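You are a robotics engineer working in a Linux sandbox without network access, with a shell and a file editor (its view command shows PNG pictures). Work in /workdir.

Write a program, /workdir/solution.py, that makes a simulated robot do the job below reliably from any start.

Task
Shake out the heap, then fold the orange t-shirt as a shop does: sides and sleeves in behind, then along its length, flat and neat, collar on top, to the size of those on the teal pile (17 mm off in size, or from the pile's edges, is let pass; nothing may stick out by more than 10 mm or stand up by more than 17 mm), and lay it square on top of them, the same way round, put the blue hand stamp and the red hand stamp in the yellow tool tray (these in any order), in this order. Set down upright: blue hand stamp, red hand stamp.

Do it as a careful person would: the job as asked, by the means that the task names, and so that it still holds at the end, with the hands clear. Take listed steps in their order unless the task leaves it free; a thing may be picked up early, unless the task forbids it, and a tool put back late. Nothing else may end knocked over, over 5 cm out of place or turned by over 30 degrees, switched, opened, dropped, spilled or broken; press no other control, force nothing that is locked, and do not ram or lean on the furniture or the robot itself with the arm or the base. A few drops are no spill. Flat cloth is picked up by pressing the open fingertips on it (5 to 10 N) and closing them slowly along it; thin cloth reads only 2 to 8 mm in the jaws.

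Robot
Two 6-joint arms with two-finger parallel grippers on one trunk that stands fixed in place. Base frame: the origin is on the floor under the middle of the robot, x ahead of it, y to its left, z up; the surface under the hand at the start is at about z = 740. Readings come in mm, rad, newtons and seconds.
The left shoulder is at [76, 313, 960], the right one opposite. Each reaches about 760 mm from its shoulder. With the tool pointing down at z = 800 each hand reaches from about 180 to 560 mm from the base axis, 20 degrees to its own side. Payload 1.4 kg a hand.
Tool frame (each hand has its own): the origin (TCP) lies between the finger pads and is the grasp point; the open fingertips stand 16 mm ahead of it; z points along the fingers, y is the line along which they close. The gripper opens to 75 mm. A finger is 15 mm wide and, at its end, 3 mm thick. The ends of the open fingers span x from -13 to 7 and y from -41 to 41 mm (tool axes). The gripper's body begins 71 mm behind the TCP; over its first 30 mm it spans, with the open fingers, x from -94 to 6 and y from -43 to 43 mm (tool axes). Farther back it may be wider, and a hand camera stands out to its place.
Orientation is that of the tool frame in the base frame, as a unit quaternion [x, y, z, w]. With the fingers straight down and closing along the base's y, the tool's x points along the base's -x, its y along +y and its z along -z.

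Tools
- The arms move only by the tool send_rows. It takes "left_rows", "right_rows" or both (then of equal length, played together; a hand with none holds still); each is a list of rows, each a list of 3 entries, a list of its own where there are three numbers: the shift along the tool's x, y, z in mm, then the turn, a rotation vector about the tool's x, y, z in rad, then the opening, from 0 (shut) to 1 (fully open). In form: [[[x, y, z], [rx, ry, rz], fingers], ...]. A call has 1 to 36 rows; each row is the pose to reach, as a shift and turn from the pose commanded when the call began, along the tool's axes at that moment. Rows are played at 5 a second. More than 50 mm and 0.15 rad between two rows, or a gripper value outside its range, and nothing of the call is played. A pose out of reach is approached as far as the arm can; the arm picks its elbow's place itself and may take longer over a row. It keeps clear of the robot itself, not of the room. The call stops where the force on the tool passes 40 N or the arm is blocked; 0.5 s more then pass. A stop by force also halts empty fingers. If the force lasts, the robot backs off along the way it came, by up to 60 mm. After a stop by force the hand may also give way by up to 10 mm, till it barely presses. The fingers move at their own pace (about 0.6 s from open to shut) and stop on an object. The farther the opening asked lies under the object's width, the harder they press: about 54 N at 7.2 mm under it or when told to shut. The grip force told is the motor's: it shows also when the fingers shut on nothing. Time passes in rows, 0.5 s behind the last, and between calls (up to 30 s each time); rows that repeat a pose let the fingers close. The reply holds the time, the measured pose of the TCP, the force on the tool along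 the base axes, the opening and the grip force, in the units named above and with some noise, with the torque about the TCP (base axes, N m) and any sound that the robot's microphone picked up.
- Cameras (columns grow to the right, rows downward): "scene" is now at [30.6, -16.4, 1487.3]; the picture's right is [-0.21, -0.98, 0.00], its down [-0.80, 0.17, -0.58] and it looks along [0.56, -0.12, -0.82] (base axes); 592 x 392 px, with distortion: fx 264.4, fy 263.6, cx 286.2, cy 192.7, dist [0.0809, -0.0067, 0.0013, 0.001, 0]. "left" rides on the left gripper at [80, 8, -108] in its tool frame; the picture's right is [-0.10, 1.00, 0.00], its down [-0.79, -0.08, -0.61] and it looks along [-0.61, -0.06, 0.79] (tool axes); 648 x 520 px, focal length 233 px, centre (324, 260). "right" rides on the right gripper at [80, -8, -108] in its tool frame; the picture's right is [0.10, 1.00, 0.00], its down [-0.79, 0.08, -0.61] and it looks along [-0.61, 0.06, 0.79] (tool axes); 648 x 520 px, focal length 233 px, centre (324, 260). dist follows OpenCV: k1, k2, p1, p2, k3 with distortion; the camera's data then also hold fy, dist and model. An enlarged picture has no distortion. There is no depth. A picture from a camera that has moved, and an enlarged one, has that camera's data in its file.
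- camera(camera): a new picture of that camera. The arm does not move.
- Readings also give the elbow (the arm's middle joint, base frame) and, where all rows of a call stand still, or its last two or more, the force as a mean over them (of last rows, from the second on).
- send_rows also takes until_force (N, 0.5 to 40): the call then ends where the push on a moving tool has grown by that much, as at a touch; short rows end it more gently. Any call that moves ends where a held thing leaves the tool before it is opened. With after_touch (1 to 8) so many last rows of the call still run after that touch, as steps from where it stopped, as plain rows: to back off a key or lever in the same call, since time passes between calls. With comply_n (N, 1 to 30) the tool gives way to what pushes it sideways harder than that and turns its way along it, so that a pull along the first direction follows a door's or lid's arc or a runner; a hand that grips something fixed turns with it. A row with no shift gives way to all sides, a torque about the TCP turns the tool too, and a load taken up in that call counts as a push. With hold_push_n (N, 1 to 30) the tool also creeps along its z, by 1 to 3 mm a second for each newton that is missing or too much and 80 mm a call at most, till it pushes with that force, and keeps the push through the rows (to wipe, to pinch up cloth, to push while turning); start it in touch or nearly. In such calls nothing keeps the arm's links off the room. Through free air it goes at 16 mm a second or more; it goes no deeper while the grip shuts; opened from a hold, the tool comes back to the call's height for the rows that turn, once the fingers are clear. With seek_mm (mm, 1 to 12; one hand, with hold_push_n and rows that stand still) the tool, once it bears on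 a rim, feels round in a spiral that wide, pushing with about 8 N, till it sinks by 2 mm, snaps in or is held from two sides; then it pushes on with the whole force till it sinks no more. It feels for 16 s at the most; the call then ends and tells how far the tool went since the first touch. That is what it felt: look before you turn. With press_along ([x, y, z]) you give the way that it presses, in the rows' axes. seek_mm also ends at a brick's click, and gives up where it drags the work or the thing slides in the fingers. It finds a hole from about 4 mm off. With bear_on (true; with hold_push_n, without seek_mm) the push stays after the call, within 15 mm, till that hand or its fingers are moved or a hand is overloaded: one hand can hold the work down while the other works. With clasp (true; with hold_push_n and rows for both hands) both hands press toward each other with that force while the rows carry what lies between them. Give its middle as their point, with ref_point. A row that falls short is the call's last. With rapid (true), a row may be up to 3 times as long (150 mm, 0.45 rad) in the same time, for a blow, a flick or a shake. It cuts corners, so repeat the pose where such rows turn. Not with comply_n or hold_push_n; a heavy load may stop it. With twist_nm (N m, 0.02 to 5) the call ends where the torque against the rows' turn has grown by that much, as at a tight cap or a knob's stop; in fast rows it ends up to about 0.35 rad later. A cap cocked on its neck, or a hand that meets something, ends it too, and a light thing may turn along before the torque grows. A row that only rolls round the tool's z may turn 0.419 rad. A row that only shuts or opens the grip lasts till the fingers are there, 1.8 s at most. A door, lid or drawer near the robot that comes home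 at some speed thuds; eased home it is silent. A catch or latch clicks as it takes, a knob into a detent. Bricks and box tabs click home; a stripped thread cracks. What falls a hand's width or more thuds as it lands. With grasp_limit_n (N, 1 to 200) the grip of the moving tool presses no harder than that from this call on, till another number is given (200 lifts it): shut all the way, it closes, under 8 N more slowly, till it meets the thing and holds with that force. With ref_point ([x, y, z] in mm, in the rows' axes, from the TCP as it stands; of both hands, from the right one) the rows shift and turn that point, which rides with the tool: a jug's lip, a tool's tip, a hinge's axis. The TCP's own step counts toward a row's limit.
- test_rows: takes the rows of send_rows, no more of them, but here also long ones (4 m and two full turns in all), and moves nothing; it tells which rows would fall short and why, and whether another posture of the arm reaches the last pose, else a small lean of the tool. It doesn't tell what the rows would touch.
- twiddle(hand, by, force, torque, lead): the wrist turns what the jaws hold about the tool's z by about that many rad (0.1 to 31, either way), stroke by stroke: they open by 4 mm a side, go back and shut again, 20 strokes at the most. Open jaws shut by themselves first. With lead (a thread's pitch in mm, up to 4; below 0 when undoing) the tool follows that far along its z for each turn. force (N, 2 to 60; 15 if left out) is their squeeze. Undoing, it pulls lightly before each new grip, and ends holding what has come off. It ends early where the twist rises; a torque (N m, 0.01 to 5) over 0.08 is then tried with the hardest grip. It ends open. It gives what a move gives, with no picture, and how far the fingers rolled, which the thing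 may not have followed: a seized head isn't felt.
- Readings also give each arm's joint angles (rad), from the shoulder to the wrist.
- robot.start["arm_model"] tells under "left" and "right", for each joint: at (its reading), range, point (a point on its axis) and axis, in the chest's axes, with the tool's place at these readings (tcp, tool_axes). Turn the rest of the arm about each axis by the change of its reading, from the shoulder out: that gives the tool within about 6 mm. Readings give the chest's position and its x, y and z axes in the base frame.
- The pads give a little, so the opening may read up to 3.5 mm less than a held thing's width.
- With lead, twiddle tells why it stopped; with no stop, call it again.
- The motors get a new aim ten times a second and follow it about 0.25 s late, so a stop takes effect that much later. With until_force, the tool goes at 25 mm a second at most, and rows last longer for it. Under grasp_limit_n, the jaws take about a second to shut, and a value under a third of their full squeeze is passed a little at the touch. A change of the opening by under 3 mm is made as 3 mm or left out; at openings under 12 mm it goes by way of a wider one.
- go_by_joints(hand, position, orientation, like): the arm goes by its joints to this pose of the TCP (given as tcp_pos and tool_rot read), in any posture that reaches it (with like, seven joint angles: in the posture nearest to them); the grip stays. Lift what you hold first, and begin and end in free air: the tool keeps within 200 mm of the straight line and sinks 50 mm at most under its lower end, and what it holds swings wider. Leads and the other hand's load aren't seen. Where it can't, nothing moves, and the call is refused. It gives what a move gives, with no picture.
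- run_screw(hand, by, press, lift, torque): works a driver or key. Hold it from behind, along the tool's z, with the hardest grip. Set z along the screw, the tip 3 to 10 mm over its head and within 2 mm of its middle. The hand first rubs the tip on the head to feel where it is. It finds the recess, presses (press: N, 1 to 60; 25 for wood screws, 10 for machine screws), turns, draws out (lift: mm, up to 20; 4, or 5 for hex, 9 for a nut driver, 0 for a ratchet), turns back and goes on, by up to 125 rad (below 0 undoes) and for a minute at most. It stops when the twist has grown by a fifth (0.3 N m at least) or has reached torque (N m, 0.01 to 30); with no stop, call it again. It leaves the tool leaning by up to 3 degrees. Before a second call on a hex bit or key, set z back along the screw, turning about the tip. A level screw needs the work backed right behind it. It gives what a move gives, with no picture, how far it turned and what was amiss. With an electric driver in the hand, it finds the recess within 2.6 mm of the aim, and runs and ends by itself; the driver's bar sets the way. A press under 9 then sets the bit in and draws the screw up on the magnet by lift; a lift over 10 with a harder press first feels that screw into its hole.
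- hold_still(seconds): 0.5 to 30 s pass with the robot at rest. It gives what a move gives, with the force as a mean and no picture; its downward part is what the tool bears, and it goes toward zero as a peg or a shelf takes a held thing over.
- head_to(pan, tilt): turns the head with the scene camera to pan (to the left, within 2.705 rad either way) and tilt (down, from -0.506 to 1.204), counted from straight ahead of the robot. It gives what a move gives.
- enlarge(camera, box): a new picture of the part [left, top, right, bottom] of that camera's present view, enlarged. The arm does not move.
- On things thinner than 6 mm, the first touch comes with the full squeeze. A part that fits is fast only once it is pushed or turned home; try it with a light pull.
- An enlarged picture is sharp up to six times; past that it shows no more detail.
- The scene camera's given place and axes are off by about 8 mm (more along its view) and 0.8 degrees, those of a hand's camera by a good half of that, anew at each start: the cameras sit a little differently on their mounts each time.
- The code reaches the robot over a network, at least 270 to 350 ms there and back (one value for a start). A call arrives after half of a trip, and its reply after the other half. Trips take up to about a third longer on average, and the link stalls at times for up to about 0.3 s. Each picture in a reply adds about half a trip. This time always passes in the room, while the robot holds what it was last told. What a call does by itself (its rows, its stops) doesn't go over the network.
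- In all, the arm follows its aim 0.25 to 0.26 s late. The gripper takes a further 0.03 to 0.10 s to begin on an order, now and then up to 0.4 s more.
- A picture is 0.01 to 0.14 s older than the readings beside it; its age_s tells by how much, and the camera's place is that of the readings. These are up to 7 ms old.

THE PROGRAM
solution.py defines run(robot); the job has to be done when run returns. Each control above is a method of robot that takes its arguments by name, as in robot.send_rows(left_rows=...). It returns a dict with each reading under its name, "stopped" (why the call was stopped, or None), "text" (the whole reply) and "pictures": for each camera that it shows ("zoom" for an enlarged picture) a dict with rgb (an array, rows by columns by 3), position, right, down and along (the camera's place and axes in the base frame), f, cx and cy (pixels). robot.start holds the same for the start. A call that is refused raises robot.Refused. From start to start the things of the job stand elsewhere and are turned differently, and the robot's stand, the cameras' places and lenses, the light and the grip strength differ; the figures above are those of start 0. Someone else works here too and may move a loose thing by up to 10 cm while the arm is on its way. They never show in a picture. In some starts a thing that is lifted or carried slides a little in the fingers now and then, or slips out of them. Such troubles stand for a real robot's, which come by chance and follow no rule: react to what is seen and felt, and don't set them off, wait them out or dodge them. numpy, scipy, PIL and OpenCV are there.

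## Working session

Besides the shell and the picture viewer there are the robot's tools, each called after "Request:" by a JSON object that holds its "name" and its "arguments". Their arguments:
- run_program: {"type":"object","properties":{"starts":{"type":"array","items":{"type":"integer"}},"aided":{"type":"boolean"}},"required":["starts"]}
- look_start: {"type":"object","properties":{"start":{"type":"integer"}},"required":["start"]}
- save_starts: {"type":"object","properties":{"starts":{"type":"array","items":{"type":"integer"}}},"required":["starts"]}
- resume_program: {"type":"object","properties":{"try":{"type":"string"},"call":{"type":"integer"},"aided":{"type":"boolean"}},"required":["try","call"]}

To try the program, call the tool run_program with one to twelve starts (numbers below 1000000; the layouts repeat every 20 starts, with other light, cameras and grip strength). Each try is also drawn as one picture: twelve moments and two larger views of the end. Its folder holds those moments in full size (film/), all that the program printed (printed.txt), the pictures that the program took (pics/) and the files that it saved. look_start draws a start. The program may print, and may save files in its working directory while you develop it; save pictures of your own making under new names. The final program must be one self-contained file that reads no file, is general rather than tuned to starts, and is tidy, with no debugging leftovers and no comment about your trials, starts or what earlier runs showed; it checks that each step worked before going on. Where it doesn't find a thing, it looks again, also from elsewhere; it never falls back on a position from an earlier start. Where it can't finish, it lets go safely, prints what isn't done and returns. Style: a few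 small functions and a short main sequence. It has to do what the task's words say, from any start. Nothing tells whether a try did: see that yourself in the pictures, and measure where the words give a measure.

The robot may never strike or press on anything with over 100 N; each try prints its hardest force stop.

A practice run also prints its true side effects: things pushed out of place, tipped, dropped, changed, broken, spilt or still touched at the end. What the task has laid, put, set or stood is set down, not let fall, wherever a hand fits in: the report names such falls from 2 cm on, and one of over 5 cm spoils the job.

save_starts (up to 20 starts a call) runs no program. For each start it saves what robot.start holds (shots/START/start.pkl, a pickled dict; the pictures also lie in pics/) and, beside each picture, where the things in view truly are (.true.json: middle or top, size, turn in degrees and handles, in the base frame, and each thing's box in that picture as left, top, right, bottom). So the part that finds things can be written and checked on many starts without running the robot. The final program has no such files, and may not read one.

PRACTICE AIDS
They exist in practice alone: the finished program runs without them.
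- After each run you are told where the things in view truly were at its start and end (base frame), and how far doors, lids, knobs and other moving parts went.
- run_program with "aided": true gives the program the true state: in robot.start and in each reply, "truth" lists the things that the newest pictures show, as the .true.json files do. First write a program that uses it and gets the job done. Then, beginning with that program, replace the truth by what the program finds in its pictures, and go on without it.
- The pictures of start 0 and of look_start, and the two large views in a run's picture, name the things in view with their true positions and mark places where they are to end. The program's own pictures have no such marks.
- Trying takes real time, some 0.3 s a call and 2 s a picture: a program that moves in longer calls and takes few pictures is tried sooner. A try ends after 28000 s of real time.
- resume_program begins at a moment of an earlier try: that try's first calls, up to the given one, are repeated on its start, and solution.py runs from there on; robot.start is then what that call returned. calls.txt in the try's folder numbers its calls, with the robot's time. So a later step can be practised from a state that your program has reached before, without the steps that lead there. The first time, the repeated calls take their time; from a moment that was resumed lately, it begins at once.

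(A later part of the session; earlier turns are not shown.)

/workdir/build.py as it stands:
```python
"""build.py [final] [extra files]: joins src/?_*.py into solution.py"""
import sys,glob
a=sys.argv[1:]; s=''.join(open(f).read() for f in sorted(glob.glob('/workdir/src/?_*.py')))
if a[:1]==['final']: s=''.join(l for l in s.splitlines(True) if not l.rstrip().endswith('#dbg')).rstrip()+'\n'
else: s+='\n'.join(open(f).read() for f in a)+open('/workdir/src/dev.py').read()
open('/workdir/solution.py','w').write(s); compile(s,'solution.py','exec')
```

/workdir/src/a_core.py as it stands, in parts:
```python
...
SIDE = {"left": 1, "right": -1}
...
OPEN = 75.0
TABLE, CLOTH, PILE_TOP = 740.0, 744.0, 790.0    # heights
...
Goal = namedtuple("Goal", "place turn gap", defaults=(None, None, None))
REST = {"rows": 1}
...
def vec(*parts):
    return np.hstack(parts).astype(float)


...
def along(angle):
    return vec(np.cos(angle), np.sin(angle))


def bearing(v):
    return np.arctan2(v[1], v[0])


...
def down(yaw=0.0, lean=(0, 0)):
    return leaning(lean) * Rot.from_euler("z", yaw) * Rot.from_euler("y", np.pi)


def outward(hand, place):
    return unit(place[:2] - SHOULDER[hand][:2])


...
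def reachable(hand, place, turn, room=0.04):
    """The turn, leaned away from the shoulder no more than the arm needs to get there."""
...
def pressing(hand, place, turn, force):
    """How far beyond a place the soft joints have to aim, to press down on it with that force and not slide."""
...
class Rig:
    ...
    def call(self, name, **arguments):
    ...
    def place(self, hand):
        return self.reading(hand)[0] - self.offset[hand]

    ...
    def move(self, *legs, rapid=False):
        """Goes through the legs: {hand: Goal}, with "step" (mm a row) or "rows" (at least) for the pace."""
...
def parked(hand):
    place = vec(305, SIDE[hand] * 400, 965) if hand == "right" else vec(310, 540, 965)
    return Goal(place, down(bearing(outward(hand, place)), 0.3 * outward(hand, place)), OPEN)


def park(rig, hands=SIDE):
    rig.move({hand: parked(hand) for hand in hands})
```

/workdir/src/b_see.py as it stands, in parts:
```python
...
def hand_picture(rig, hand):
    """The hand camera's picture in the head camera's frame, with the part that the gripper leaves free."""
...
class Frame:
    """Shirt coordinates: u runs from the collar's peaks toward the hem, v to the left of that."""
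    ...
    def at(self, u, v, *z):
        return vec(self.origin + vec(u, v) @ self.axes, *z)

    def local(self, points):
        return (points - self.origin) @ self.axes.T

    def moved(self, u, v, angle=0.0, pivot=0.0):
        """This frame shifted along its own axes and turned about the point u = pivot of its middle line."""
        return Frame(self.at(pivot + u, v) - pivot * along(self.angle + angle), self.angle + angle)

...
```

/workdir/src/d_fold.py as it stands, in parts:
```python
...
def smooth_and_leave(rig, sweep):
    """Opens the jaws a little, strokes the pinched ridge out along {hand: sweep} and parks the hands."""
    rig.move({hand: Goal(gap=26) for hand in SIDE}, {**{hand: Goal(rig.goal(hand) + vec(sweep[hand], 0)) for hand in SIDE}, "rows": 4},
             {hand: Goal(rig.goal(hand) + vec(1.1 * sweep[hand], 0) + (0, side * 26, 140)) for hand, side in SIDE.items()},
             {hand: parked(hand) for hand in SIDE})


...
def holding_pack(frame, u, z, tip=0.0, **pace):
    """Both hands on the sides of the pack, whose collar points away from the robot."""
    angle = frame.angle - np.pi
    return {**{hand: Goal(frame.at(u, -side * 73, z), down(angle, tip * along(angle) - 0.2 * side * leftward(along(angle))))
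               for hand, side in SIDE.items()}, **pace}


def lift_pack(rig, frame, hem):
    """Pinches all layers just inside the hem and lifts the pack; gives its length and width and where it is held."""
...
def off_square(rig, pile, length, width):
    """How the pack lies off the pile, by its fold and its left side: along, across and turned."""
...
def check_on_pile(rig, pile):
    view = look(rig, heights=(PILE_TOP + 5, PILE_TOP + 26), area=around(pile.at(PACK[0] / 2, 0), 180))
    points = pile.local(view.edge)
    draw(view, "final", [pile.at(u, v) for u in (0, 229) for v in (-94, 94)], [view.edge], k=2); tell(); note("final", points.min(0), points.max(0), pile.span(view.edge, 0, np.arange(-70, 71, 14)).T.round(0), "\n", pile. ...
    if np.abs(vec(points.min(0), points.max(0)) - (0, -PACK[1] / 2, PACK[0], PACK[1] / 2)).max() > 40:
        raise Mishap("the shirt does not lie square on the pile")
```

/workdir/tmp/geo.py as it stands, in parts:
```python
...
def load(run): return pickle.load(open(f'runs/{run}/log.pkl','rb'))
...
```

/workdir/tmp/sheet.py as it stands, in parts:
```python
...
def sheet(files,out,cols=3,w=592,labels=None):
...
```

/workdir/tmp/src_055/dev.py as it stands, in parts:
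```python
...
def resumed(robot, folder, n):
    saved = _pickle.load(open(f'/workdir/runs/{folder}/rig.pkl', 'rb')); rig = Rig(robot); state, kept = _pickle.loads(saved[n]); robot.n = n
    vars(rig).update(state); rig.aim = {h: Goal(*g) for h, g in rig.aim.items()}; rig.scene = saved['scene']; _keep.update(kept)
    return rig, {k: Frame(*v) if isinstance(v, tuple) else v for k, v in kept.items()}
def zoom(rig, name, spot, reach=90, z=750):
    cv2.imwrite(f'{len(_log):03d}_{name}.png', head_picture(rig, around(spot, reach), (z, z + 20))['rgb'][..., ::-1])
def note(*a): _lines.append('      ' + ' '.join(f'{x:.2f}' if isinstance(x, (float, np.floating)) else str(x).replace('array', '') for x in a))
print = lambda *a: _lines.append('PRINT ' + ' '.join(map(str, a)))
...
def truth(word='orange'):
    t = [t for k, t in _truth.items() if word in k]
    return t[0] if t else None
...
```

```bash
cd /workdir; ls runs/056_start77 runs/056_start77/film; cat tmp/lg.sh tmp/sheet.py; grep -n "^\[" runs/056_start77/log.txt | sed -n 118,146p | cut -c1-150
```

```text
runs/056_start77:
009_pile.png
011_pinch.png
014_regl.png
016_regl.png
018_regl.png
020_regr.png
022_regr.png
024_regr.png
033_laid.png
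036_pinch.png
039_regl.png
041_regl.png
043_regr.png
045_regr.png
054_laid.png
056_pinch.png
058_regl.png
060_regl.png
062_regr.png
064_regr.png
071_flat.png
073_pinch.png
075_regl.png
077_regl.png
081_corner.png
082_pinch.png
084_regr.png
086_regr.png
090_corner.png
091_pinch.png
094_regr.png
096_regr.png
100_strip.png
100_z_strip.png
102_pinch.png
105_regl.png
107_regl.png
110_regr.png
113_raised.png
113_z_raised.png
116_z_over.png
119_pile.png
119_z_pack.png
122_side_pack.png
124_pack.png
124_pinch.png
134_land.png
138_land.png
142_land.png
144_final.png
144_z_final.png
147_side_final.png
150_peek.png
157_stamp.png
160_stamp.png
177_stamp.png
180_stamp.png
calls.txt
film
film.png
log.pkl
log.txt
pics
printed.txt
rig.pkl
solution.py

runs/056_start77/film:
00_0s.png
01_26s.png
02_52s.png
03_78s.png
04_97s.png
05_130s.png
06_154s.png
07_194s.png
08_230s.png
09_289s.png
10_351s.png
11_424s.png
#!/bin/bash
# compact log: lg.sh RUN [from call] [to call]
awk -v a=${2:-0} -v b=${3:-999} '/^\[[0-9]+\|/{n=substr($1,2)+0} n>=a && n<=b' /workdir/runs/$1/log.txt | sed -e 's/ send_rows//; s/real [0-9]*s //; s/  */ /g; s/\[ /[/g; s/\. / /g; s/\.\]/]/g; s/ rect .*//; s/ z \[[^]]*\]//; s/, /,/g' | awk '{ if ($0 ~ /^\[/) printf "\n%s", $0; else printf " |%s", $0 }' | cut -c1-${4:-420}
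import sys, cv2, numpy as np, glob
def sheet(files,out,cols=3,w=592,labels=None):
    ims=[]
    for i,f in enumerate(files):
        im=cv2.imread(f) if isinstance(f,str) else f
        im=cv2.resize(im,(w,int(im.shape[0]*w/im.shape[1])),interpolation=cv2.INTER_AREA if im.shape[1]>w else cv2.INTER_CUBIC)
        lab=labels[i] if labels else (f.replace('runs/','').replace('/pics','').replace('.png','') if isinstance(f,str) else str(i))
        cv2.putText(im,lab,(4,14),0,0.45,(0,0,0),3); cv2.putText(im,lab,(4,14),0,0.45,(0,255,255),1)
        ims.append(im)
    rows=[]
    for r in range(0,len(ims),cols):
        row=ims[r:r+cols]; H=max(i.shape[0] for i in row)
        row=[np.vstack([i,np.zeros((H-i.shape[0],w,3),np.uint8)]) for i in row]
        row+=[np.zeros((H,w,3),np.uint8)]*(cols-len(row))
        rows.append(np.hstack(row))
    cv2.imwrite(out,np.vstack(rows))
if __name__=='__main__':
    sheet(sys.argv[3:],'tmp/s.png',int(sys.argv[1]),int(sys.argv[2]))
```

```bash
cd /workdir; d=runs/056_start77; python3 tmp/sheet.py 4 400 $d/119_z_pack.png $d/122_side_pack.png $d/124_pack.png $d/134_land.png $d/142_land.png $d/144_z_final.png $d/147_side_final.png $d/150_peek.png; bash tmp/lg.sh 056_start77 118 146 700
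```

```text
[118|71] t=273.8  | l goal [310 540 965] err [0.9 -2 -3.5] F [0.6 -0.4 -0.3] gap 75.1 | r goal [305 -400 965] err [2.2 1.9 1.3] F [0.8 0.7 1.7] gap 75.1 | pile [346.4 379.9] 0.07 ([334.0,369.0,780.0],-87.0) | truth [[512,-8,746],[506,-129,751],[501,-71,749],[508,-66,745]] neck [569.0,-75.0,742.0] open 0.30 top 781.00
[121|72] t=279.0  | r goal [454 -214 785] err [2.8 1.6 5.5] F [1.7 -0.5 0.8] gap 75.1 | TOP side_pack 781.00
[123|73] t=283.5  | r goal [305 -400 965] err [2.1 2.8 -3.7] F [-0.6 0.4 -1.3] gap 75.1 | pack [586.7 -51.9] 3.32 length 230.26 [[15 8 -4 0 13 15 15 12 9 8 14] | [224 226 229 230 232 232 231 231 230 229 228]]  | [[-91 -96 -97 -97 -98 -98 -99 -98 -98 -98 -99] | [97 96 97 98 100 99 98 98 97 99 100]] | grip 71.86 hem at [49.9 0.7] | truth [[512,-8,746],[506,-129,751],[501,-71,749],[508,-66,745]] neck [569.0,-75.0,742.0] open 0.30 top 781.00
[125|74] t=288.6  | l goal [503 10 773] err [2.6 0.9 7.1] F [1.7 -0.7 -0.6] gap 55.9 | r goal [529 -139 771] err [2.9 -1.2 7.7] F [-0.7 -0.3 1 ] gap 55.9
[126|75] t=291.7  | l goal [491 14 720] err [9.2 -2.6 28.5] F [1.7 -0.1 10.8] gap 55.9
[127|76] t=300.9  | l goal [500 9 747] err [-1.2 -3 3.7] F [-5.3 3.6 0.5] gap 8.1 | pinched left miss [2.5 -1.5] z 750.58 gap 8.10 offset [-19.8 -26.7 2 ] view 0.79 knack 0
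[128|77] t=303.8  | r goal [520 -140 722] err [8.4 0.2 23 ] F [4 0.2 8.9] gap 55.9
[129|78] t=312.2  | r goal [527 -138 745] err [1.6 6.4 12 ] F [-6.3 0.1 0.4] gap 7.0 | pinched right miss [1.1 0.5] z 757.44 gap 7.00 offset [-21.9 -19.1 -0.8] view 0.82 knack 0
[130|79] t=315.0  | l goal [426 -6 1030] err [0.1 0.5 -12.7] F [5 -3.2 2.2] gap 8.1 | r goal [452 -150 1030] err [-2.2 2.9 -0.7] F [-4 0.3 -3.8] gap 7.0
[131|80] t=319.0  | l goal [241 446 1016] err [1.2 -2.2 -1.4] F [2.2 1.1 1.2] gap 8.1 | r goal [251 300 1016] err [1.5 -0.1 -3.4] F [2.1 4.8 1.7] gap 6.7
[132|81] t=320.5  | l goal [219 444 981] err [-0.3 -0.1 2 ] F [0 0.8 -0.2] gap 8.1 | r goal [229 299 981] err [0.3 -0.7 5.7] F [-1.4 -2.5 -0.6] gap 6.7
[133|82] t=323.9  | l goal [373 455 809] err [1 3.1 3.9] F [0.1 0 1 ] gap 8.1 | r goal [383 309 809] err [-4.2 2.5 9.2] F [-2 -3.4 0.8] gap 6.7 | truth [[379,425,816],[366,313,803],[371,368,797],[374,375,795]] neck [434.0,367.0,811.0] open 0.25 top 858.00 | land: -13.91 9.34 turned -0.05 side [-88 -89 -89 -90 -90 -89 -89 -90 -89 -89 -88] fold [209 211 212 214 215 217 218 217 217 217 216] [(([81.8,-76 ]),813),(([87 ,70.3]),818)]
[135|83] t=327.1  | l goal [219 444 956] err [5.8 -0.6 -4.4] F [2 0.3 -0.4] gap 8.1 | r goal [229 299 956] err [3.2 -1.6 -17.4] F [1.8 2.7 -0.5] gap 6.7
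[136|84] t=328.4  | l goal [197 449 981] err [4.5 -0.8 -2 ] F [0.8 -0.4 -0.2] gap 8.1 | r goal [213 303 981] err [2.8 -0.8 -12 ] F [1.1 3.4 0.8] gap 6.7
[137|85] t=331.8  | l goal [351 465 809] err [0.2 3.7 1.8] F [-1.2 -0.2 1 ] gap 8.1 | r goal [366 319 809] err [-3.8 3.4 12.7] F [-3.2 -4.5 0.2] gap 6.7 | truth [[357,436,814],[349,325,806],[350,379,796],[353,385,795]] neck [414.0,381.0,809.0] open 0.25 top 856.00 | land: 1.60 -2.51 turned -0.08 side [-87 -87 -95 -99 -101 -101 -101 -102 -102 -102 -101] fold [226 228 230 231 231 232 233 232 232 232 231] [(([104.2,-87.9]),811),(([102.8,58 ]),822)]
[139|86] t=334.9  | l goal [197 449 956] err [5.5 -0.6 -2.9] F [1.7 0.5 0.6] gap 8.1 | r goal [213 303 956] err [4.5 -0.5 -10.5] F [0.9 2.3 0.5] gap 6.7
[140|87] t=336.4  | l goal [190 440 981] err [3.6 0.6 -1.2] F [1.4 1.5 0.3] gap 8.1 | r goal [215 296 981] err [1.1 0.9 -14.6] F [1.1 2.3 0.1] gap 6.7
[141|88] t=340.2  | l goal [342 466 809] err [1.1 3.7 3.8] F [0.3 0.3 1.3] gap 8.1 | r goal [367 322 809] err [-3.4 5.2 11.5] F [-1.6 -3.8 0.6] gap 6.7 | truth [[349,438,816],[348,331,806],[346,383,795],[347,389,795]] neck [410.0,389.0,808.0] open 0.24 top 857.00 | land: -1.67 1.98 turned -0.03 side [-88 -89 -88 -94 -96 -96 -98 -99 -102 -103 -101] fold [227 229 231 231 230 229 228 227 226 225 225] [(([111.8,-90.2]),813),(([101.2,53.3]),821)]
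[143|89] t=351.5  | l goal [310 540 965] err [1.1 0.7 -1.5] F [1.2 1.8 0.3] gap 75.1 | r goal [305 -400 965] err [-0.6 1.1 -0.6] F [-0.8 1.6 -1.5] gap 75.1 | truth [[351,447,796],[349,325,801],[346,382,795],[347,387,795]] neck [412.0,387.0,792.0] open 0.27 top 843.00 | final [27.2 -105.4] [227.4 99.1] [[53 39 44 49 49 48 45 38 27 35 39] | [224 225 226 227 226 226 225 225 223 222 222]]  | [[-54 -83 -99 -99 -100 -99 -99 -103 -104 -105 -104] | [94 93 93 92 91 90 89 91 93 94 94]]
[146|90] t=356.9  | r goal [346 230 815] err [-1.9 1.9 8.2] F [-0.6 0.5 2.1] gap 75.1 | TOP side_final 843.00
```

View /workdir/tmp/s.png

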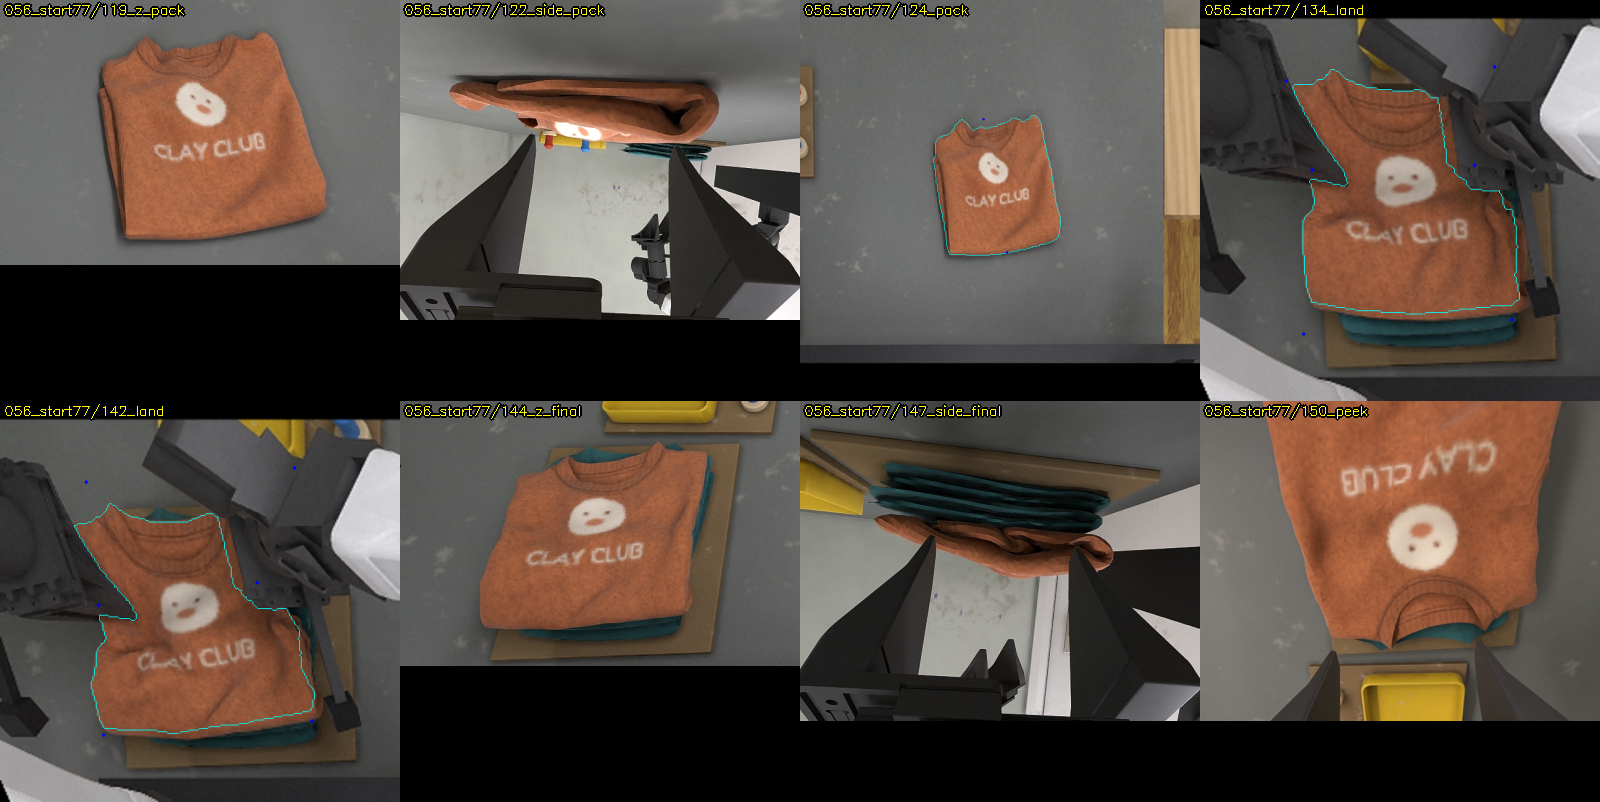

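```bash
cd /workdir; sed -n 70,82p runs/056_start72/calls.txt | cut -c1-120; grep -n "^\[" runs/056_start72/log.txt | sed -n 52,72p | cut -c1-100; python3 - <<'E'
import pickle
L=pickle.load(open('runs/056_start77/log.pkl','rb'))
for i in (124,134):
    n,o=L[i]
    for t in o.get('truth') or []:
        if 'orange' in t['name']: print(i,n,t)
E
```

```text
70 156.5 s camera
71 159.9 s send_rows
72 163.4 s send_rows
73 172.4 s send_rows
74 172.8 s enlarge
75 173.3 s enlarge
76 173.8 s enlarge
77 174.4 s enlarge
78 179.7 s send_rows
79 181.9 s send_rows
80 182.3 s camera
81 184.9 s send_rows
82 185.3 s camera
178:[89|52] send_rows real 20s t=208.2 
183:[92|53] send_rows real 15s t=210.9 
186:[93|54] send_rows real 17s t=212.7 
190:[95|55] send_rows real 34s t=222.0 
195:[98|56] send_rows real 3s t=227.4 
198:[100|57] send_rows real 3s t=231.9 
206:[102|58] send_rows real 3s t=237.1 
209:[103|59] send_rows real 13s t=239.9 
211:[104|60] send_rows real 46s t=244.5 
214:[105|61] send_rows real 23s t=247.4 
216:[106|62] send_rows real 38s t=251.5 
219:[107|63] send_rows real 27s t=254.8 
222:[108|64] send_rows real 37s t=258.4 
225:[109|65] send_rows real 15s t=260.0 
228:[110|66] send_rows real 26s t=263.4 
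233:[112|67] send_rows real 28s t=266.7 
236:[113|68] send_rows real 14s t=268.2 
239:[114|69] send_rows real 36s t=271.7 
243:[116|70] send_rows real 27s t=277.6 
247:[120|71] send_rows real 7s t=282.6 
249:[121|72] send_rows real 28s t=284.8 
124 enlarge {'name': 'orange t-shirt', 'centre': [454.0, -92.0, 754.0], 'corners': [[367.0, -196.0, 760.0], [582.0, -162.0, 754.0], [548.0, 12.0, 741.0], [341.0, -11.0, 765.0]], 'top_z': 781.0, 'own_corners': [[512.0, -8.0, 746.0], [506.0, -129.0, 751.0], [501.0, -71.0, 749.0], [508.0, -66.0, 745.0]], 'lies_open': 0.3, 'neck': [569.0, -75.0, 742.0]}
134 enlarge {'name': 'orange t-shirt', 'centre': [324.0, 358.0, 810.0], 'corners': [[241.0, 258.0, 813.0], [423.0, 267.0, 840.0], [407.0, 452.0, 851.0], [241.0, 458.0, 799.0]], 'top_z': 858.0, 'own_corners': [[379.0, 425.0, 816.0], [366.0, 313.0, 803.0], [371.0, 368.0, 797.0], [374.0, 375.0, 795.0]], 'lies_open': 0.25, 'neck': [434.0, 367.0, 811.0]}
```

View /workdir/runs/056_start77/film/10_351s.png

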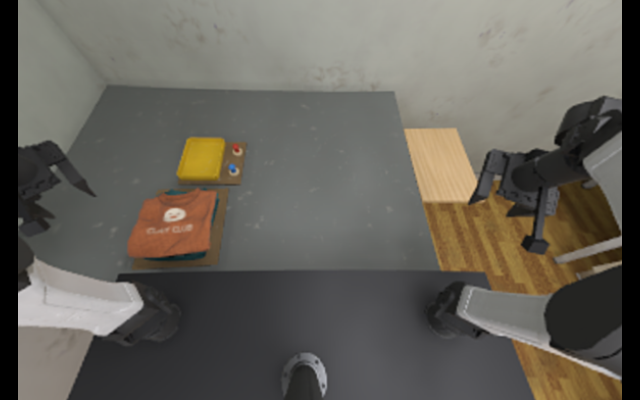

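```bash
cd /workdir; bash tmp/lg.sh 056_start72 98 112 520; cat > exp/r1.py <<'E'
FOLDER, KEY = '056_start72', 58
def shot(rig, hand, name, box=None):
    p = rig.call('enlarge', camera=hand, box=box)['pictures']['zoom'] if box else hand_picture(rig, hand)
    cv2.imwrite(f'{len(_log):03d}_{name}.png', p['rgb'][..., ::-1])
def side_view(rig, centre, z, name, back=150):
    rig.offset['right'][2] = 0
    yaw = min(np.pi / 2, bearing(outward('right', centre)) + 0.9)
    p = vec(centre - back * along(yaw), z)
    rig.move({'right': Goal(p + (0, -40, 110), down(yaw, 0.6 * along(yaw)), OPEN)}, {'right': Goal(p, down(yaw, 0.95 * along(yaw)))}, REST)
    shot(rig, 'right', name, [150, 150, 500, 360])
    t = truth(); note('TOP', name, t and t['top_z'])
    rig.move({'right': Goal(p + (0, -40, 130), down(yaw, 0.6 * along(yaw)))}, {'right': parked('right')})
def state(rig, pile, name):
    zoom(rig, name, pile.at(115, 0), 190, 830)
    t, p = truth(), truth('teal')
    true = Frame(vec(p['centre'][:2]) - 114.5 * along(np.radians(p['yaw']) - np.pi / 2), np.radians(p['yaw']) - np.pi / 2)
    note(name, 'hands', [(pile.local(rig.place(h)[:2]).round(), round(rig.place(h)[2])) for h in SIDE], 'rect', [(true.local(vec(c[:2])).round(), int(c[2])) for c in t['corners']], 'centre', true.local(vec(t['centre'][:2])).round(), t['centre'][2], 'neck', true.local(vec(t['neck'][:2])).round(), t['neck'][2], 'top', t['top_z'])
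def experiment(robot):
    rig, k = resumed(robot, FOLDER, KEY)
    pile = k['pile']
    length, width, grip = lift_pack(rig, k['frame'], k['hem'])
    L = length - grip
    note('L', L, length, grip)
    rig.move(holding_pack(pile, 140, 1030, step=35), holding_pack(pile, 215, 1010), REST)
    state(rig, pile, 'hang')
    rig.move(holding_pack(pile, 240, PILE_TOP + L + 20), REST); state(rig, pile, 'hang2')
    rig.move(holding_pack(pile, 240, PILE_TOP + L - 12, step=15), REST); state(rig, pile, 'touch')
    for u, z in ((240 - 0.4 * L, 0.8 * L), (240 - 0.75 * L, 0.5 * L), (240 - L, 22)):
        rig.move(holding_pack(pile, u, PILE_TOP + z, step=22), REST); state(rig, pile, 'lay')
    for _ in range(2):
        with contextlib.suppress(Mishap): off_square(rig, pile, length, width)
        u -= 12
        rig.move(holding_pack(pile, u, PILE_TOP + 22, rows=2), REST); state(rig, pile, 'drag')
    smooth_and_leave(rig, {hand: -24 * side * pile.axes[1] for hand, side in SIDE.items()})
    state(rig, pile, 'end')
    side_view(rig, pile.at(115, 0), 815, 'side_final')
    check_on_pile(rig, pile)
E
python3 build.py exp/r1.py
```

```text
[98|56] t=227.4  | r goal [421 -207 785] err [6 0.2 3.6] F [2.6 -0.3 0.9] gap 75.1 | TOP side_pack 779.00
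[100|57] t=231.9  | r goal [305 -400 965] err [-0.2 3.2 -6.4] F [-1.2 0.6 -1.3] gap 75.1 | pack [554.4 -45.4] 3.22 length 229.32 [[6 -9 1 12 20 20 18 9 10 13 12] | [227 228 228 228 228 229 230 230 231 231 230]]  | [[-100 -98 -96 -93 -91 -91 -91 -90 -90 -91 -91] | [88 93 92 92 93 91 92 92 91 90 90]] | grip 68.90 hem at [46.9 1.3] | truth [[492,-47,751],[500,-131,746],[491,-79,752],[471,-71,756]] neck [538.0,-32.0,742.0] open 0.27 top 779.00
[102|58] t=237.1  | l goal [480 24 772] err [2.3 -0.9 12 ] F [0.5 -0.7 0.8] gap 55.6 | r goal [491 -122 773] err [1.5 0.6 9.2] F [0.5 0.6 0.8] gap 56.0
[103|59] t=239.9  | l goal [469 29 722] err [7.7 -3.3 23.3] F [2.9 -0.4 8.5] gap 55.6
[104|60] t=244.5  | l goal [477 25 746] err [0.7 -2.8 9.4] F [-4.3 2.8 0.6] gap 5.2 | pinched left miss [2.7 -2 ] z 755.30 gap 5.20 offset [3 -4.5 -0.7] view 0.81 knack 0
[105|61] t=247.4  | r goal [481 -126 725] err [11.6 5.5 23.3] F [-0.1 -0.8 10.3] gap 56.0
[106|62] t=251.5  | r goal [491 -123 747] err [3.1 7.4 10.3] F [-1.1 0.2 0.9] gap 7.7 | pinched right miss [-1 -1.5] z 756.91 gap 7.70 offset [-13.5 9.6 2 ] view 0.66 knack 0
[107|63] t=254.8  | l goal [399 16 1030] err [-1.5 -3 -1.9] F [0.5 -2.4 0.3] gap 5.0 | r goal [411 -130 1030] err [2 1.2 -0.6] F [2.5 1.8 1.8] gap 7.6
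[108|64] t=258.4  | l goal [222 403 1018] err [4.2 -8.6 2.7] F [0.8 -1 0.5] gap 5.0 | r goal [218 257 1018] err [1.1 7.1 3.3] F [2.4 6.4 2.4] gap 7.4
[109|65] t=260.0  | l goal [200 404 983] err [-1.2 -8.8 5.9] F [-0.5 -1 0.3] gap 5.0 | r goal [196 258 983] err [-1 6.5 7.1] F [-0.4 1 -0.3] gap 7.4
[110|66] t=263.4  | l goal [356 400 809] err [-3.6 -3.8 4.2] F [-0.1 -0.8 2 ] gap 5.0 | r goal [352 254 809] err [-4.6 13.5 12.4] F [-3.1 -4.6 0.8] gap 7.4 | truth [[363,349,801],[364,263,812],[360,312,801],[344,321,805]] neck [406.0,353.0,803.0] open 0.22 top 853.00 | land: -13.18 -2.40 turned 0.09 side [-99 -97 -97 -97 -95 -94 -92 -92 -89 -87 -85] fold [215 216 216 217 217 217 216 216 214 213 211] [(([84.5,-69.1]),814),(([85.8,59.6]),822)]
[112|67] t=266.7  | l goal [200 404 958] err [2.6 -8.3 1.5] F [1.7 -1.2 -0.2] gap 5.0 | r goal [196 258 958] err [4.6 8.4 -0.4] F [-0.8 -0.9 -2.2] gap 7.4
```

Request:
{"name": "resume_program", "arguments": {"try": "056_start72", "call": 102, "aided": true}}

```text
start 72: the program ran to its end; ended at 305 s after 32 calls; force stops 0; side effects: none; picture: runs/057_start72/film.png
truly, at the start (base frame, mm): orange t-shirt middle [334.0, -258.0, 772.0], its own corners (two of the hem, then the upper outer ends) [[330.0, -179.0, 741.0], [338.0, -251.0, 741.0], [236.0, -307.0, 741.0], [411.0, -203.0, 741.0]], the middle of its top edge [312.0, -342.0, 745.0], 21% lying open; blue hand stamp middle [522.0, 243.0, 771.0], turned -96.0 degrees; tray top [583.0, 351.0, 753.0], turned -96.0 degrees; red hand stamp middle [611.0, 234.0, 771.0], turned -96.0 degrees; folded teal t-shirt middle [324.0, 328.0, 780.0], turned -92.0 degrees; folded teal t-shirt middle [318.0, 334.0, 759.0], turned -94.0 degrees; shirt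 pile ware board middle [321.0, 331.0, 744.0], turned -93.0 degrees
truly, at the end (base frame, mm): orange t-shirt middle [328.0, 314.0, 805.0], its own corners (two of the hem, then the upper outer ends) [[389.0, 335.0, 801.0], [380.0, 244.0, 796.0], [379.0, 299.0, 800.0], [367.0, 308.0, 807.0]], the middle of its top edge [437.0, 322.0, 791.0], 27% lying open; blue hand stamp middle [522.0, 243.0, 771.0], turned -96.0 degrees; tray top [583.0, 351.0, 753.0], turned -96.0 degrees; red hand stamp middle [611.0, 234.0, 771.0], turned -96.0 degrees; folded teal t-shirt middle [324.0, 328.0, 780.0], turned -92.0 degrees; folded teal t-shirt middle [318.0, 334.0, 759.0], turned -94.0 degrees; shirt pile ware board middle [321.0, 331.0, 744.0], turned -93.0 degrees; yellow tool tray middle [583.0, 351.0, 764.0], turned -96.0 degrees; class ware board middle [580.0, 318.0, 744.0], turned -96.0 degrees
```

```bash
cd /workdir; grep -E "hang|touch|lay |drag|end |final|TOP|land|pinched|L |Trace|Error" runs/057_start72/log.txt | sed 's/  */ /g; s/\. / /g; s/\.\]/]/g' | cut -c1-330; d=runs/057_start72; python3 tmp/sheet.py 4 400 $(ls $d/*.png | grep -E "hang|touch|lay|drag|end|final")
```

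```text
 pinched left miss [ 6 -3.2] z 750.67 gap 7.40 offset [ 3 -4.5 -0.5] view 0.80 knack 0
 pinched right miss [-1.2 -2.1] z 755.91 gap 9.00 offset [-13.5 9.6 2 ] view 0.66 knack 0
 L 160.31 229.12 68.82
 hang hands [(([215., -58]), 1011), (([214., 61]), 1018)] rect [(([159., 68]), 1008), (([162., -65]), 1037), (([304., -76]), 919), (([311., 99]), 945)] centre [251 8] 988.00 neck [167 -19] 989.00 top 1044.00
 hang2 hands [(([242., -55]), 977), (([240., 62]), 987)] rect [(([183., 68]), 975), (([187., -66]), 994), (([329., -71]), 886), (([335., 104]), 918)] centre [277 12] 957.00 neck [195 -17] 949.00 top 1010.00
 touch hands [(([241., -57]), 945), (([239., 60]), 956)] rect [(([182., 67]), 945), (([186., -67]), 962), (([332., -72]), 870), (([336., 104]), 891)] centre [276 11] 926.00 neck [194 -18] 917.00 top 978.00
 lay hands [(([184., -60]), 921), (([177., 57]), 931)] rect [(([294., 100]), 879), (([121., 63]), 922), (([128., -69]), 938), (([308., -75]), 863)] centre [223 7] 906.00 neck [135 -22] 892.00 top 955.00
 lay hands [(([128., -62]), 874), (([120., 58]), 892)] rect [(([222., 102]), 824), (([65., 64]), 886), (([ 72., -69]), 891), (([226., -73]), 805)] centre [161 7] 859.00 neck [ 80 -20] 848.00 top 913.00
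 lay hands [(([ 90., -61]), 817), (([84., 58]), 830)] rect [(([215., 103]), 808), (([29., 65]), 826), (([ 34., -67]), 834), (([226., -73]), 807)] centre [134 8] 816.00 neck [ 42 -20] 792.00 top 855.00
 land: -5.82 6.51 turned 0.08 side [-91 -90 -89 -88 -86 -85 -84 -83 -81 -80 -79] fold [224 223 223 223 223 223 224 224 223 223 221] [(([ 90.3, -60.7]), 817), (([83.8, 58.4]), 830)]
 drag hands [(([ 76., -62]), 815), (([72., 58]), 828)] rect [(([211., 103]), 802), (([17., 65]), 824), (([ 19., -68]), 833), (([223., -73]), 800)] centre [123 7] 813.00 neck [ 29 -21] 792.00 top 851.00
 land: -11.22 9.51 turned 0.07 side [-87 -85 -85 -83 -83 -82 -80 -80 -78 -78 -76] fold [219 217 219 219 218 218 218 218 217 217 215] [(([ 76.4, -61.6]), 815), (([71.6, 57.9]), 828)]
 drag hands [(([ 60., -62]), 815), (([57., 59]), 825)] rect [(([203., 101]), 806), (([ 4., 66]), 822), (([ 4., -69]), 833), (([211., -78]), 807)] centre [110 7] 812.00 neck [ 13 -21] 792.00 top 850.00
 end hands [(([ 129., -208]), 961), (([119., 728]), 966)] rect [(([ 3., 99]), 797), (([ 11., -87]), 809), (([212., -77]), 808), (([208., 101]), 807)] centre [110 14] 805.00 neck [1 2] 791.00 top 831.00
 TOP side_final 831.00
 final [ 1.6 -86.1] [211.6 101.9] [[ 5 2 3 7 13 12 14 13 13 10 8]
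```

View /workdir/tmp/s.png

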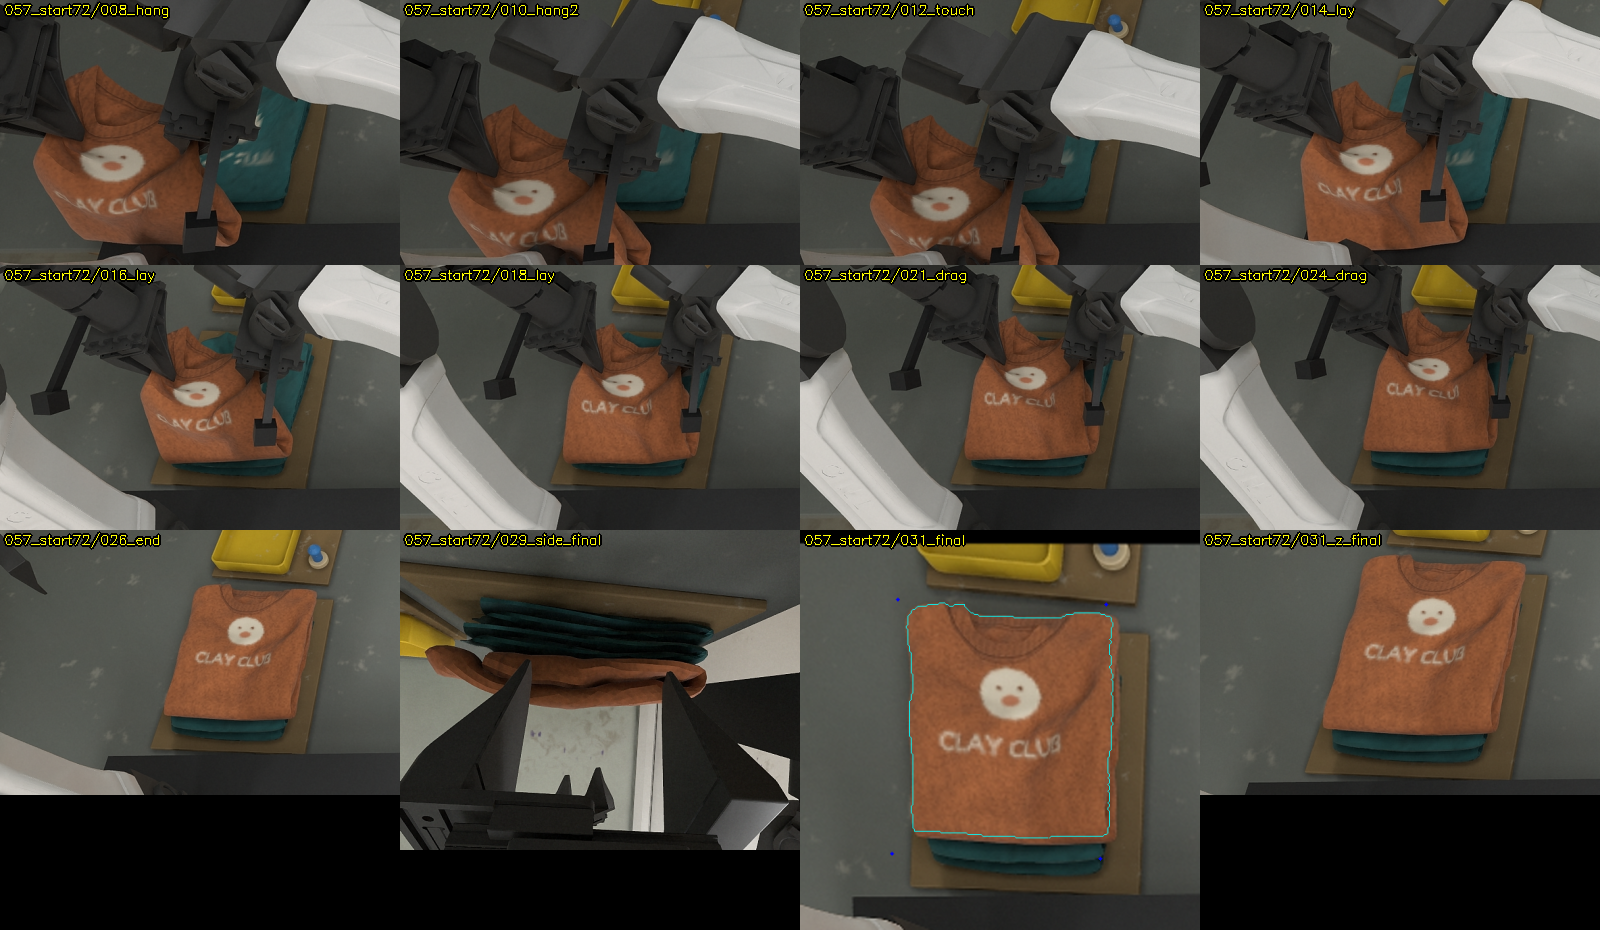

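```bash
cd /workdir; python3 - <<'E'
s=open('exp/r1.py').read()
head=s[:s.index('def experiment')]
open('exp/rhead.py','w').write(head)
open('exp/r2.py','w').write(head+'''
def pat(rig, pile, hand, u, v):
    spot = pile.at(u, v, 800)
    turn = reachable(hand, spot, down(0.0))
    rig.move({hand: Goal(spot + (0, 0, 90), turn, 10)}, {hand: Goal(spot + (0, 0, 35))}, {hand: Goal(spot + pressing(hand, spot, turn, 8)), 'step': 10}, REST)
    z = rig.place(hand)[2]
    rig.move({hand: Goal(spot + (0, 0, 90)), 'rows': 3}, REST)
    zoom(rig, 'x', pile.at(115, 0), 190, 830); note('pat', u, v, 'z', z, 'top', truth()['top_z'])
def experiment(robot):
    rig, k = resumed(robot, FOLDER, KEY)
    pile = frame = k['pile']
    length, width, grip = lift_pack(rig, k['frame'], k['hem'])
    L = length - grip
    note('L', L, length, grip)
    rig.move(holding_pack(frame, 140, 1030, step=35))
    for attempt in range(2):
        rig.move(holding_pack(frame, 225, 1000, step=35), *[holding_pack(frame, grip + u, z, step=25) for u, z in ((115, 915), (75, 872), (45, 842), (22, 816))], REST)
        state(rig, pile, 'lay')
        u, v, turned = off_square(rig, pile, length, width)
        if attempt == 0:
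            rig.move(holding_pack(frame, grip + 30, 880, step=25), holding_pack(frame, grip + 50, 990, step=30))
            frame = frame.moved(0, -v, -0.5 * turned, 160)
    for du in (10, 0):
        rig.move(holding_pack(frame, grip + du, 814, rows=2), REST); state(rig, pile, 'drag')
        off_square(rig, pile, length, width)
    smooth_and_leave(rig, {hand: -24 * side * pile.axes[1] for hand, side in SIDE.items()})
    state(rig, pile, 'end')
    side_view(rig, pile.at(115, 0), 815, 'side_final')
    check_on_pile(rig, pile)
    for u, v in ((200, -70), (200, 0), (200, 70), (140, 60), (140, 0), (140, -60)): pat(rig, pile, 'left', u, v)
    park(rig)
    state(rig, pile, 'end')
    side_view(rig, pile.at(115, 0), 815, 'side_final')
''')
E
cat > tmp/rr.sh <<'E'
#!/bin/bash
d=/workdir/runs/$1; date
grep -E "^ +(hang|touch|lay|drag|end|final|TOP|land|pinched|L|pat|grip|pack) ?|Trace|Error|Mishap|stopped|short" $d/log.txt | sed 's/  */ /g; s/\. / /g; s/\.\]/]/g; s/\.,/,/g; s/(\[ */[/g; s/\])/]/g' | cut -c1-${2:-300}
cd /workdir; python3 tmp/sheet.py 4 400 $(ls $d/*.png | grep -E "${3:-hang|touch|lay|drag|end|final}")
E
python3 build.py exp/r2.py
```

```text
(no output)
```

Request:
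{"name": "resume_program", "arguments": {"try": "056_start72", "call": 102, "aided": true}}

```text
start 72: the program ran to its end; ended at 349 s after 52 calls; force stops 0; side effects: none; picture: runs/058_start72/film.png
truly, at the start (base frame, mm): orange t-shirt middle [334.0, -258.0, 772.0], its own corners (two of the hem, then the upper outer ends) [[330.0, -179.0, 741.0], [338.0, -251.0, 741.0], [236.0, -307.0, 741.0], [411.0, -203.0, 741.0]], the middle of its top edge [312.0, -342.0, 745.0], 21% lying open; blue hand stamp middle [522.0, 243.0, 771.0], turned -96.0 degrees; tray top [583.0, 351.0, 753.0], turned -96.0 degrees; red hand stamp middle [611.0, 234.0, 771.0], turned -96.0 degrees; folded teal t-shirt middle [324.0, 328.0, 780.0], turned -92.0 degrees; folded teal t-shirt middle [318.0, 334.0, 759.0], turned -94.0 degrees; shirt pile ware board middle [321.0, 331.0, 744.0], turned -93.0 degrees
truly, at the end (base frame, mm): orange t-shirt middle [314.0, 312.0, 802.0], its own corners (two of the hem, then the upper outer ends) [[376.0, 335.0, 801.0], [365.0, 240.0, 801.0], [364.0, 301.0, 800.0], [353.0, 307.0, 808.0]], the middle of its top edge [427.0, 306.0, 792.0], 29% lying open; blue hand stamp middle [522.0, 243.0, 771.0], turned -96.0 degrees; tray top [583.0, 351.0, 753.0], turned -96.0 degrees; red hand stamp middle [611.0, 234.0, 771.0], turned -96.0 degrees; folded teal t-shirt middle [325.0, 323.0, 780.0], turned -92.0 degrees; folded teal t-shirt middle [319.0, 329.0, 759.0], turned -94.0 degrees; shirt pile ware board middle [321.0, 331.0, 744.0], turned -93.0 degrees; yellow tool tray middle [583.0, 351.0, 764.0], turned -96.0 degrees; class ware board middle [580.0, 318.0, 744.0], turned -96.0 degrees
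```

```bash
cd /workdir; bash tmp/rr.sh 058_start72
```

```text
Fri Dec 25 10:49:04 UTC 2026
 pack [554.4 -46.3] 3.21 length 229.08 [[ 6 -8 21 12 20 20 17 8 21 39 21]
 grip 68.78 hem at [46.8 0.7]
 pinched left miss [ 6.6 -3.9] z 751.79 gap 7.40 offset [ 3 -4.5 -0.8] view 0.80 knack 0
 pinched right miss [-1.9 -2.2] z 755.23 gap 9.50 offset [-13.5 9.6 2.1] view 0.66 knack 0
 L 160.30 229.08 68.78
 lay hands [([101, -61], 817), ([94, 58], 830)] rect [([239, 101], 804), ([39, 64], 830), ([61, -81], 823), ([250, -76], 799)] centre [148 7] 813.00 neck [ 52 -19] 792.00 top 853.00
 land: 18.59 4.37 turned 0.06 side [-88 -88 -88 -88 -88 -86 -86 -84 -83 -81 -81] fold [248 247 249 247 248 248 248 248 246 246 244] [([100.6, -61 ], 817), ([94.1, 57.5], 830)]
 lay hands [([100, -62], 820), ([96, 57], 835)] rect [([242, 97], 806), ([41, 64], 834), ([60, -81], 825), ([247, -81], 800)] centre [149 4] 815.00 neck [ 54 -19] 792.00 top 856.00
 land: 17.53 -1.66 turned 0.06 side [-93 -94 -94 -92 -92 -92 -90 -89 -87 -87 -85] fold [248 247 247 247 247 247 246 246 246 246 244] [([100.3, -62.3], 820), ([96.2, 56.7], 835)]
 drag hands [([84, -64], 817), ([83, 57], 826)] rect [([28, 65], 827), ([44, -82], 823), ([234, -86], 810), ([231, 92], 807)] centre [135 3] 812.00 neck [ 38 -21] 792.00 top 851.00
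 land: 4.63 -0.16 turned 0.04 side [-94 -94 -94 -92 -92 -91 -90 -90 -90 -90 -88] fold [233 234 234 234 233 235 234 234 234 232 230] [([84.5, -63.9], 817), ([82.7, 56.9], 826)]
 drag hands [([73, -64], 817), ([74, 57], 825)] rect [([19, 65], 825), ([32, -83], 823), ([221, -89], 811), ([223, 90], 806)] centre [124 1] 811.00 neck [ 26 -19] 792.00 top 851.00
 land: -6.23 -1.66 turned 0.01 side [-94 -94 -92 -92 -92 -92 -92 -92 -92 -90 -90] fold [221 222 223 223 223 223 224 224 223 222 221] [([72.7, -63.8], 817), ([73.5, 56.8], 825)]
[22|71] send_rows real 12s t=289.1 ["right hand out of reach, approached as far as the arm can: row 1 (row 1: the arm can't take that pose from this posture; short by 0.0 mm and 0.052 rad)"]
 end hands [([127, -214], 960), ([117, 746], 970)] rect [([18, 116], 798), ([20, -83], 810), ([215, -86], 803), ([226, 91], 807)] centre [123 12] 805.00 neck [12 16] 792.00 top 830.00
 TOP side_final 830.00
 final [ 8.3 -82.1] [225.5 119.8] [[ 14 11 12 12 8 14 18 21 22 20 17]
 pat 200 -70 z 798.38 top 828.00
 pat 200 0 z 795.58 top 828.00
 pat 200 70 z 798.37 top 828.00
 pat 140 60 z 797.48 top 827.00
 pat 140 0 z 798.09 top 826.00
 pat 140 -60 z 798.40 top 825.00
 end hands [([127, -216], 963), ([116, 744], 969)] rect [([20, 115], 800), ([22, -85], 808), ([221, -84], 813), ([229, 90], 805)] centre [125 11] 802.00 neck [12 13] 792.00 top 825.00
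 TOP side_final 825.00
```

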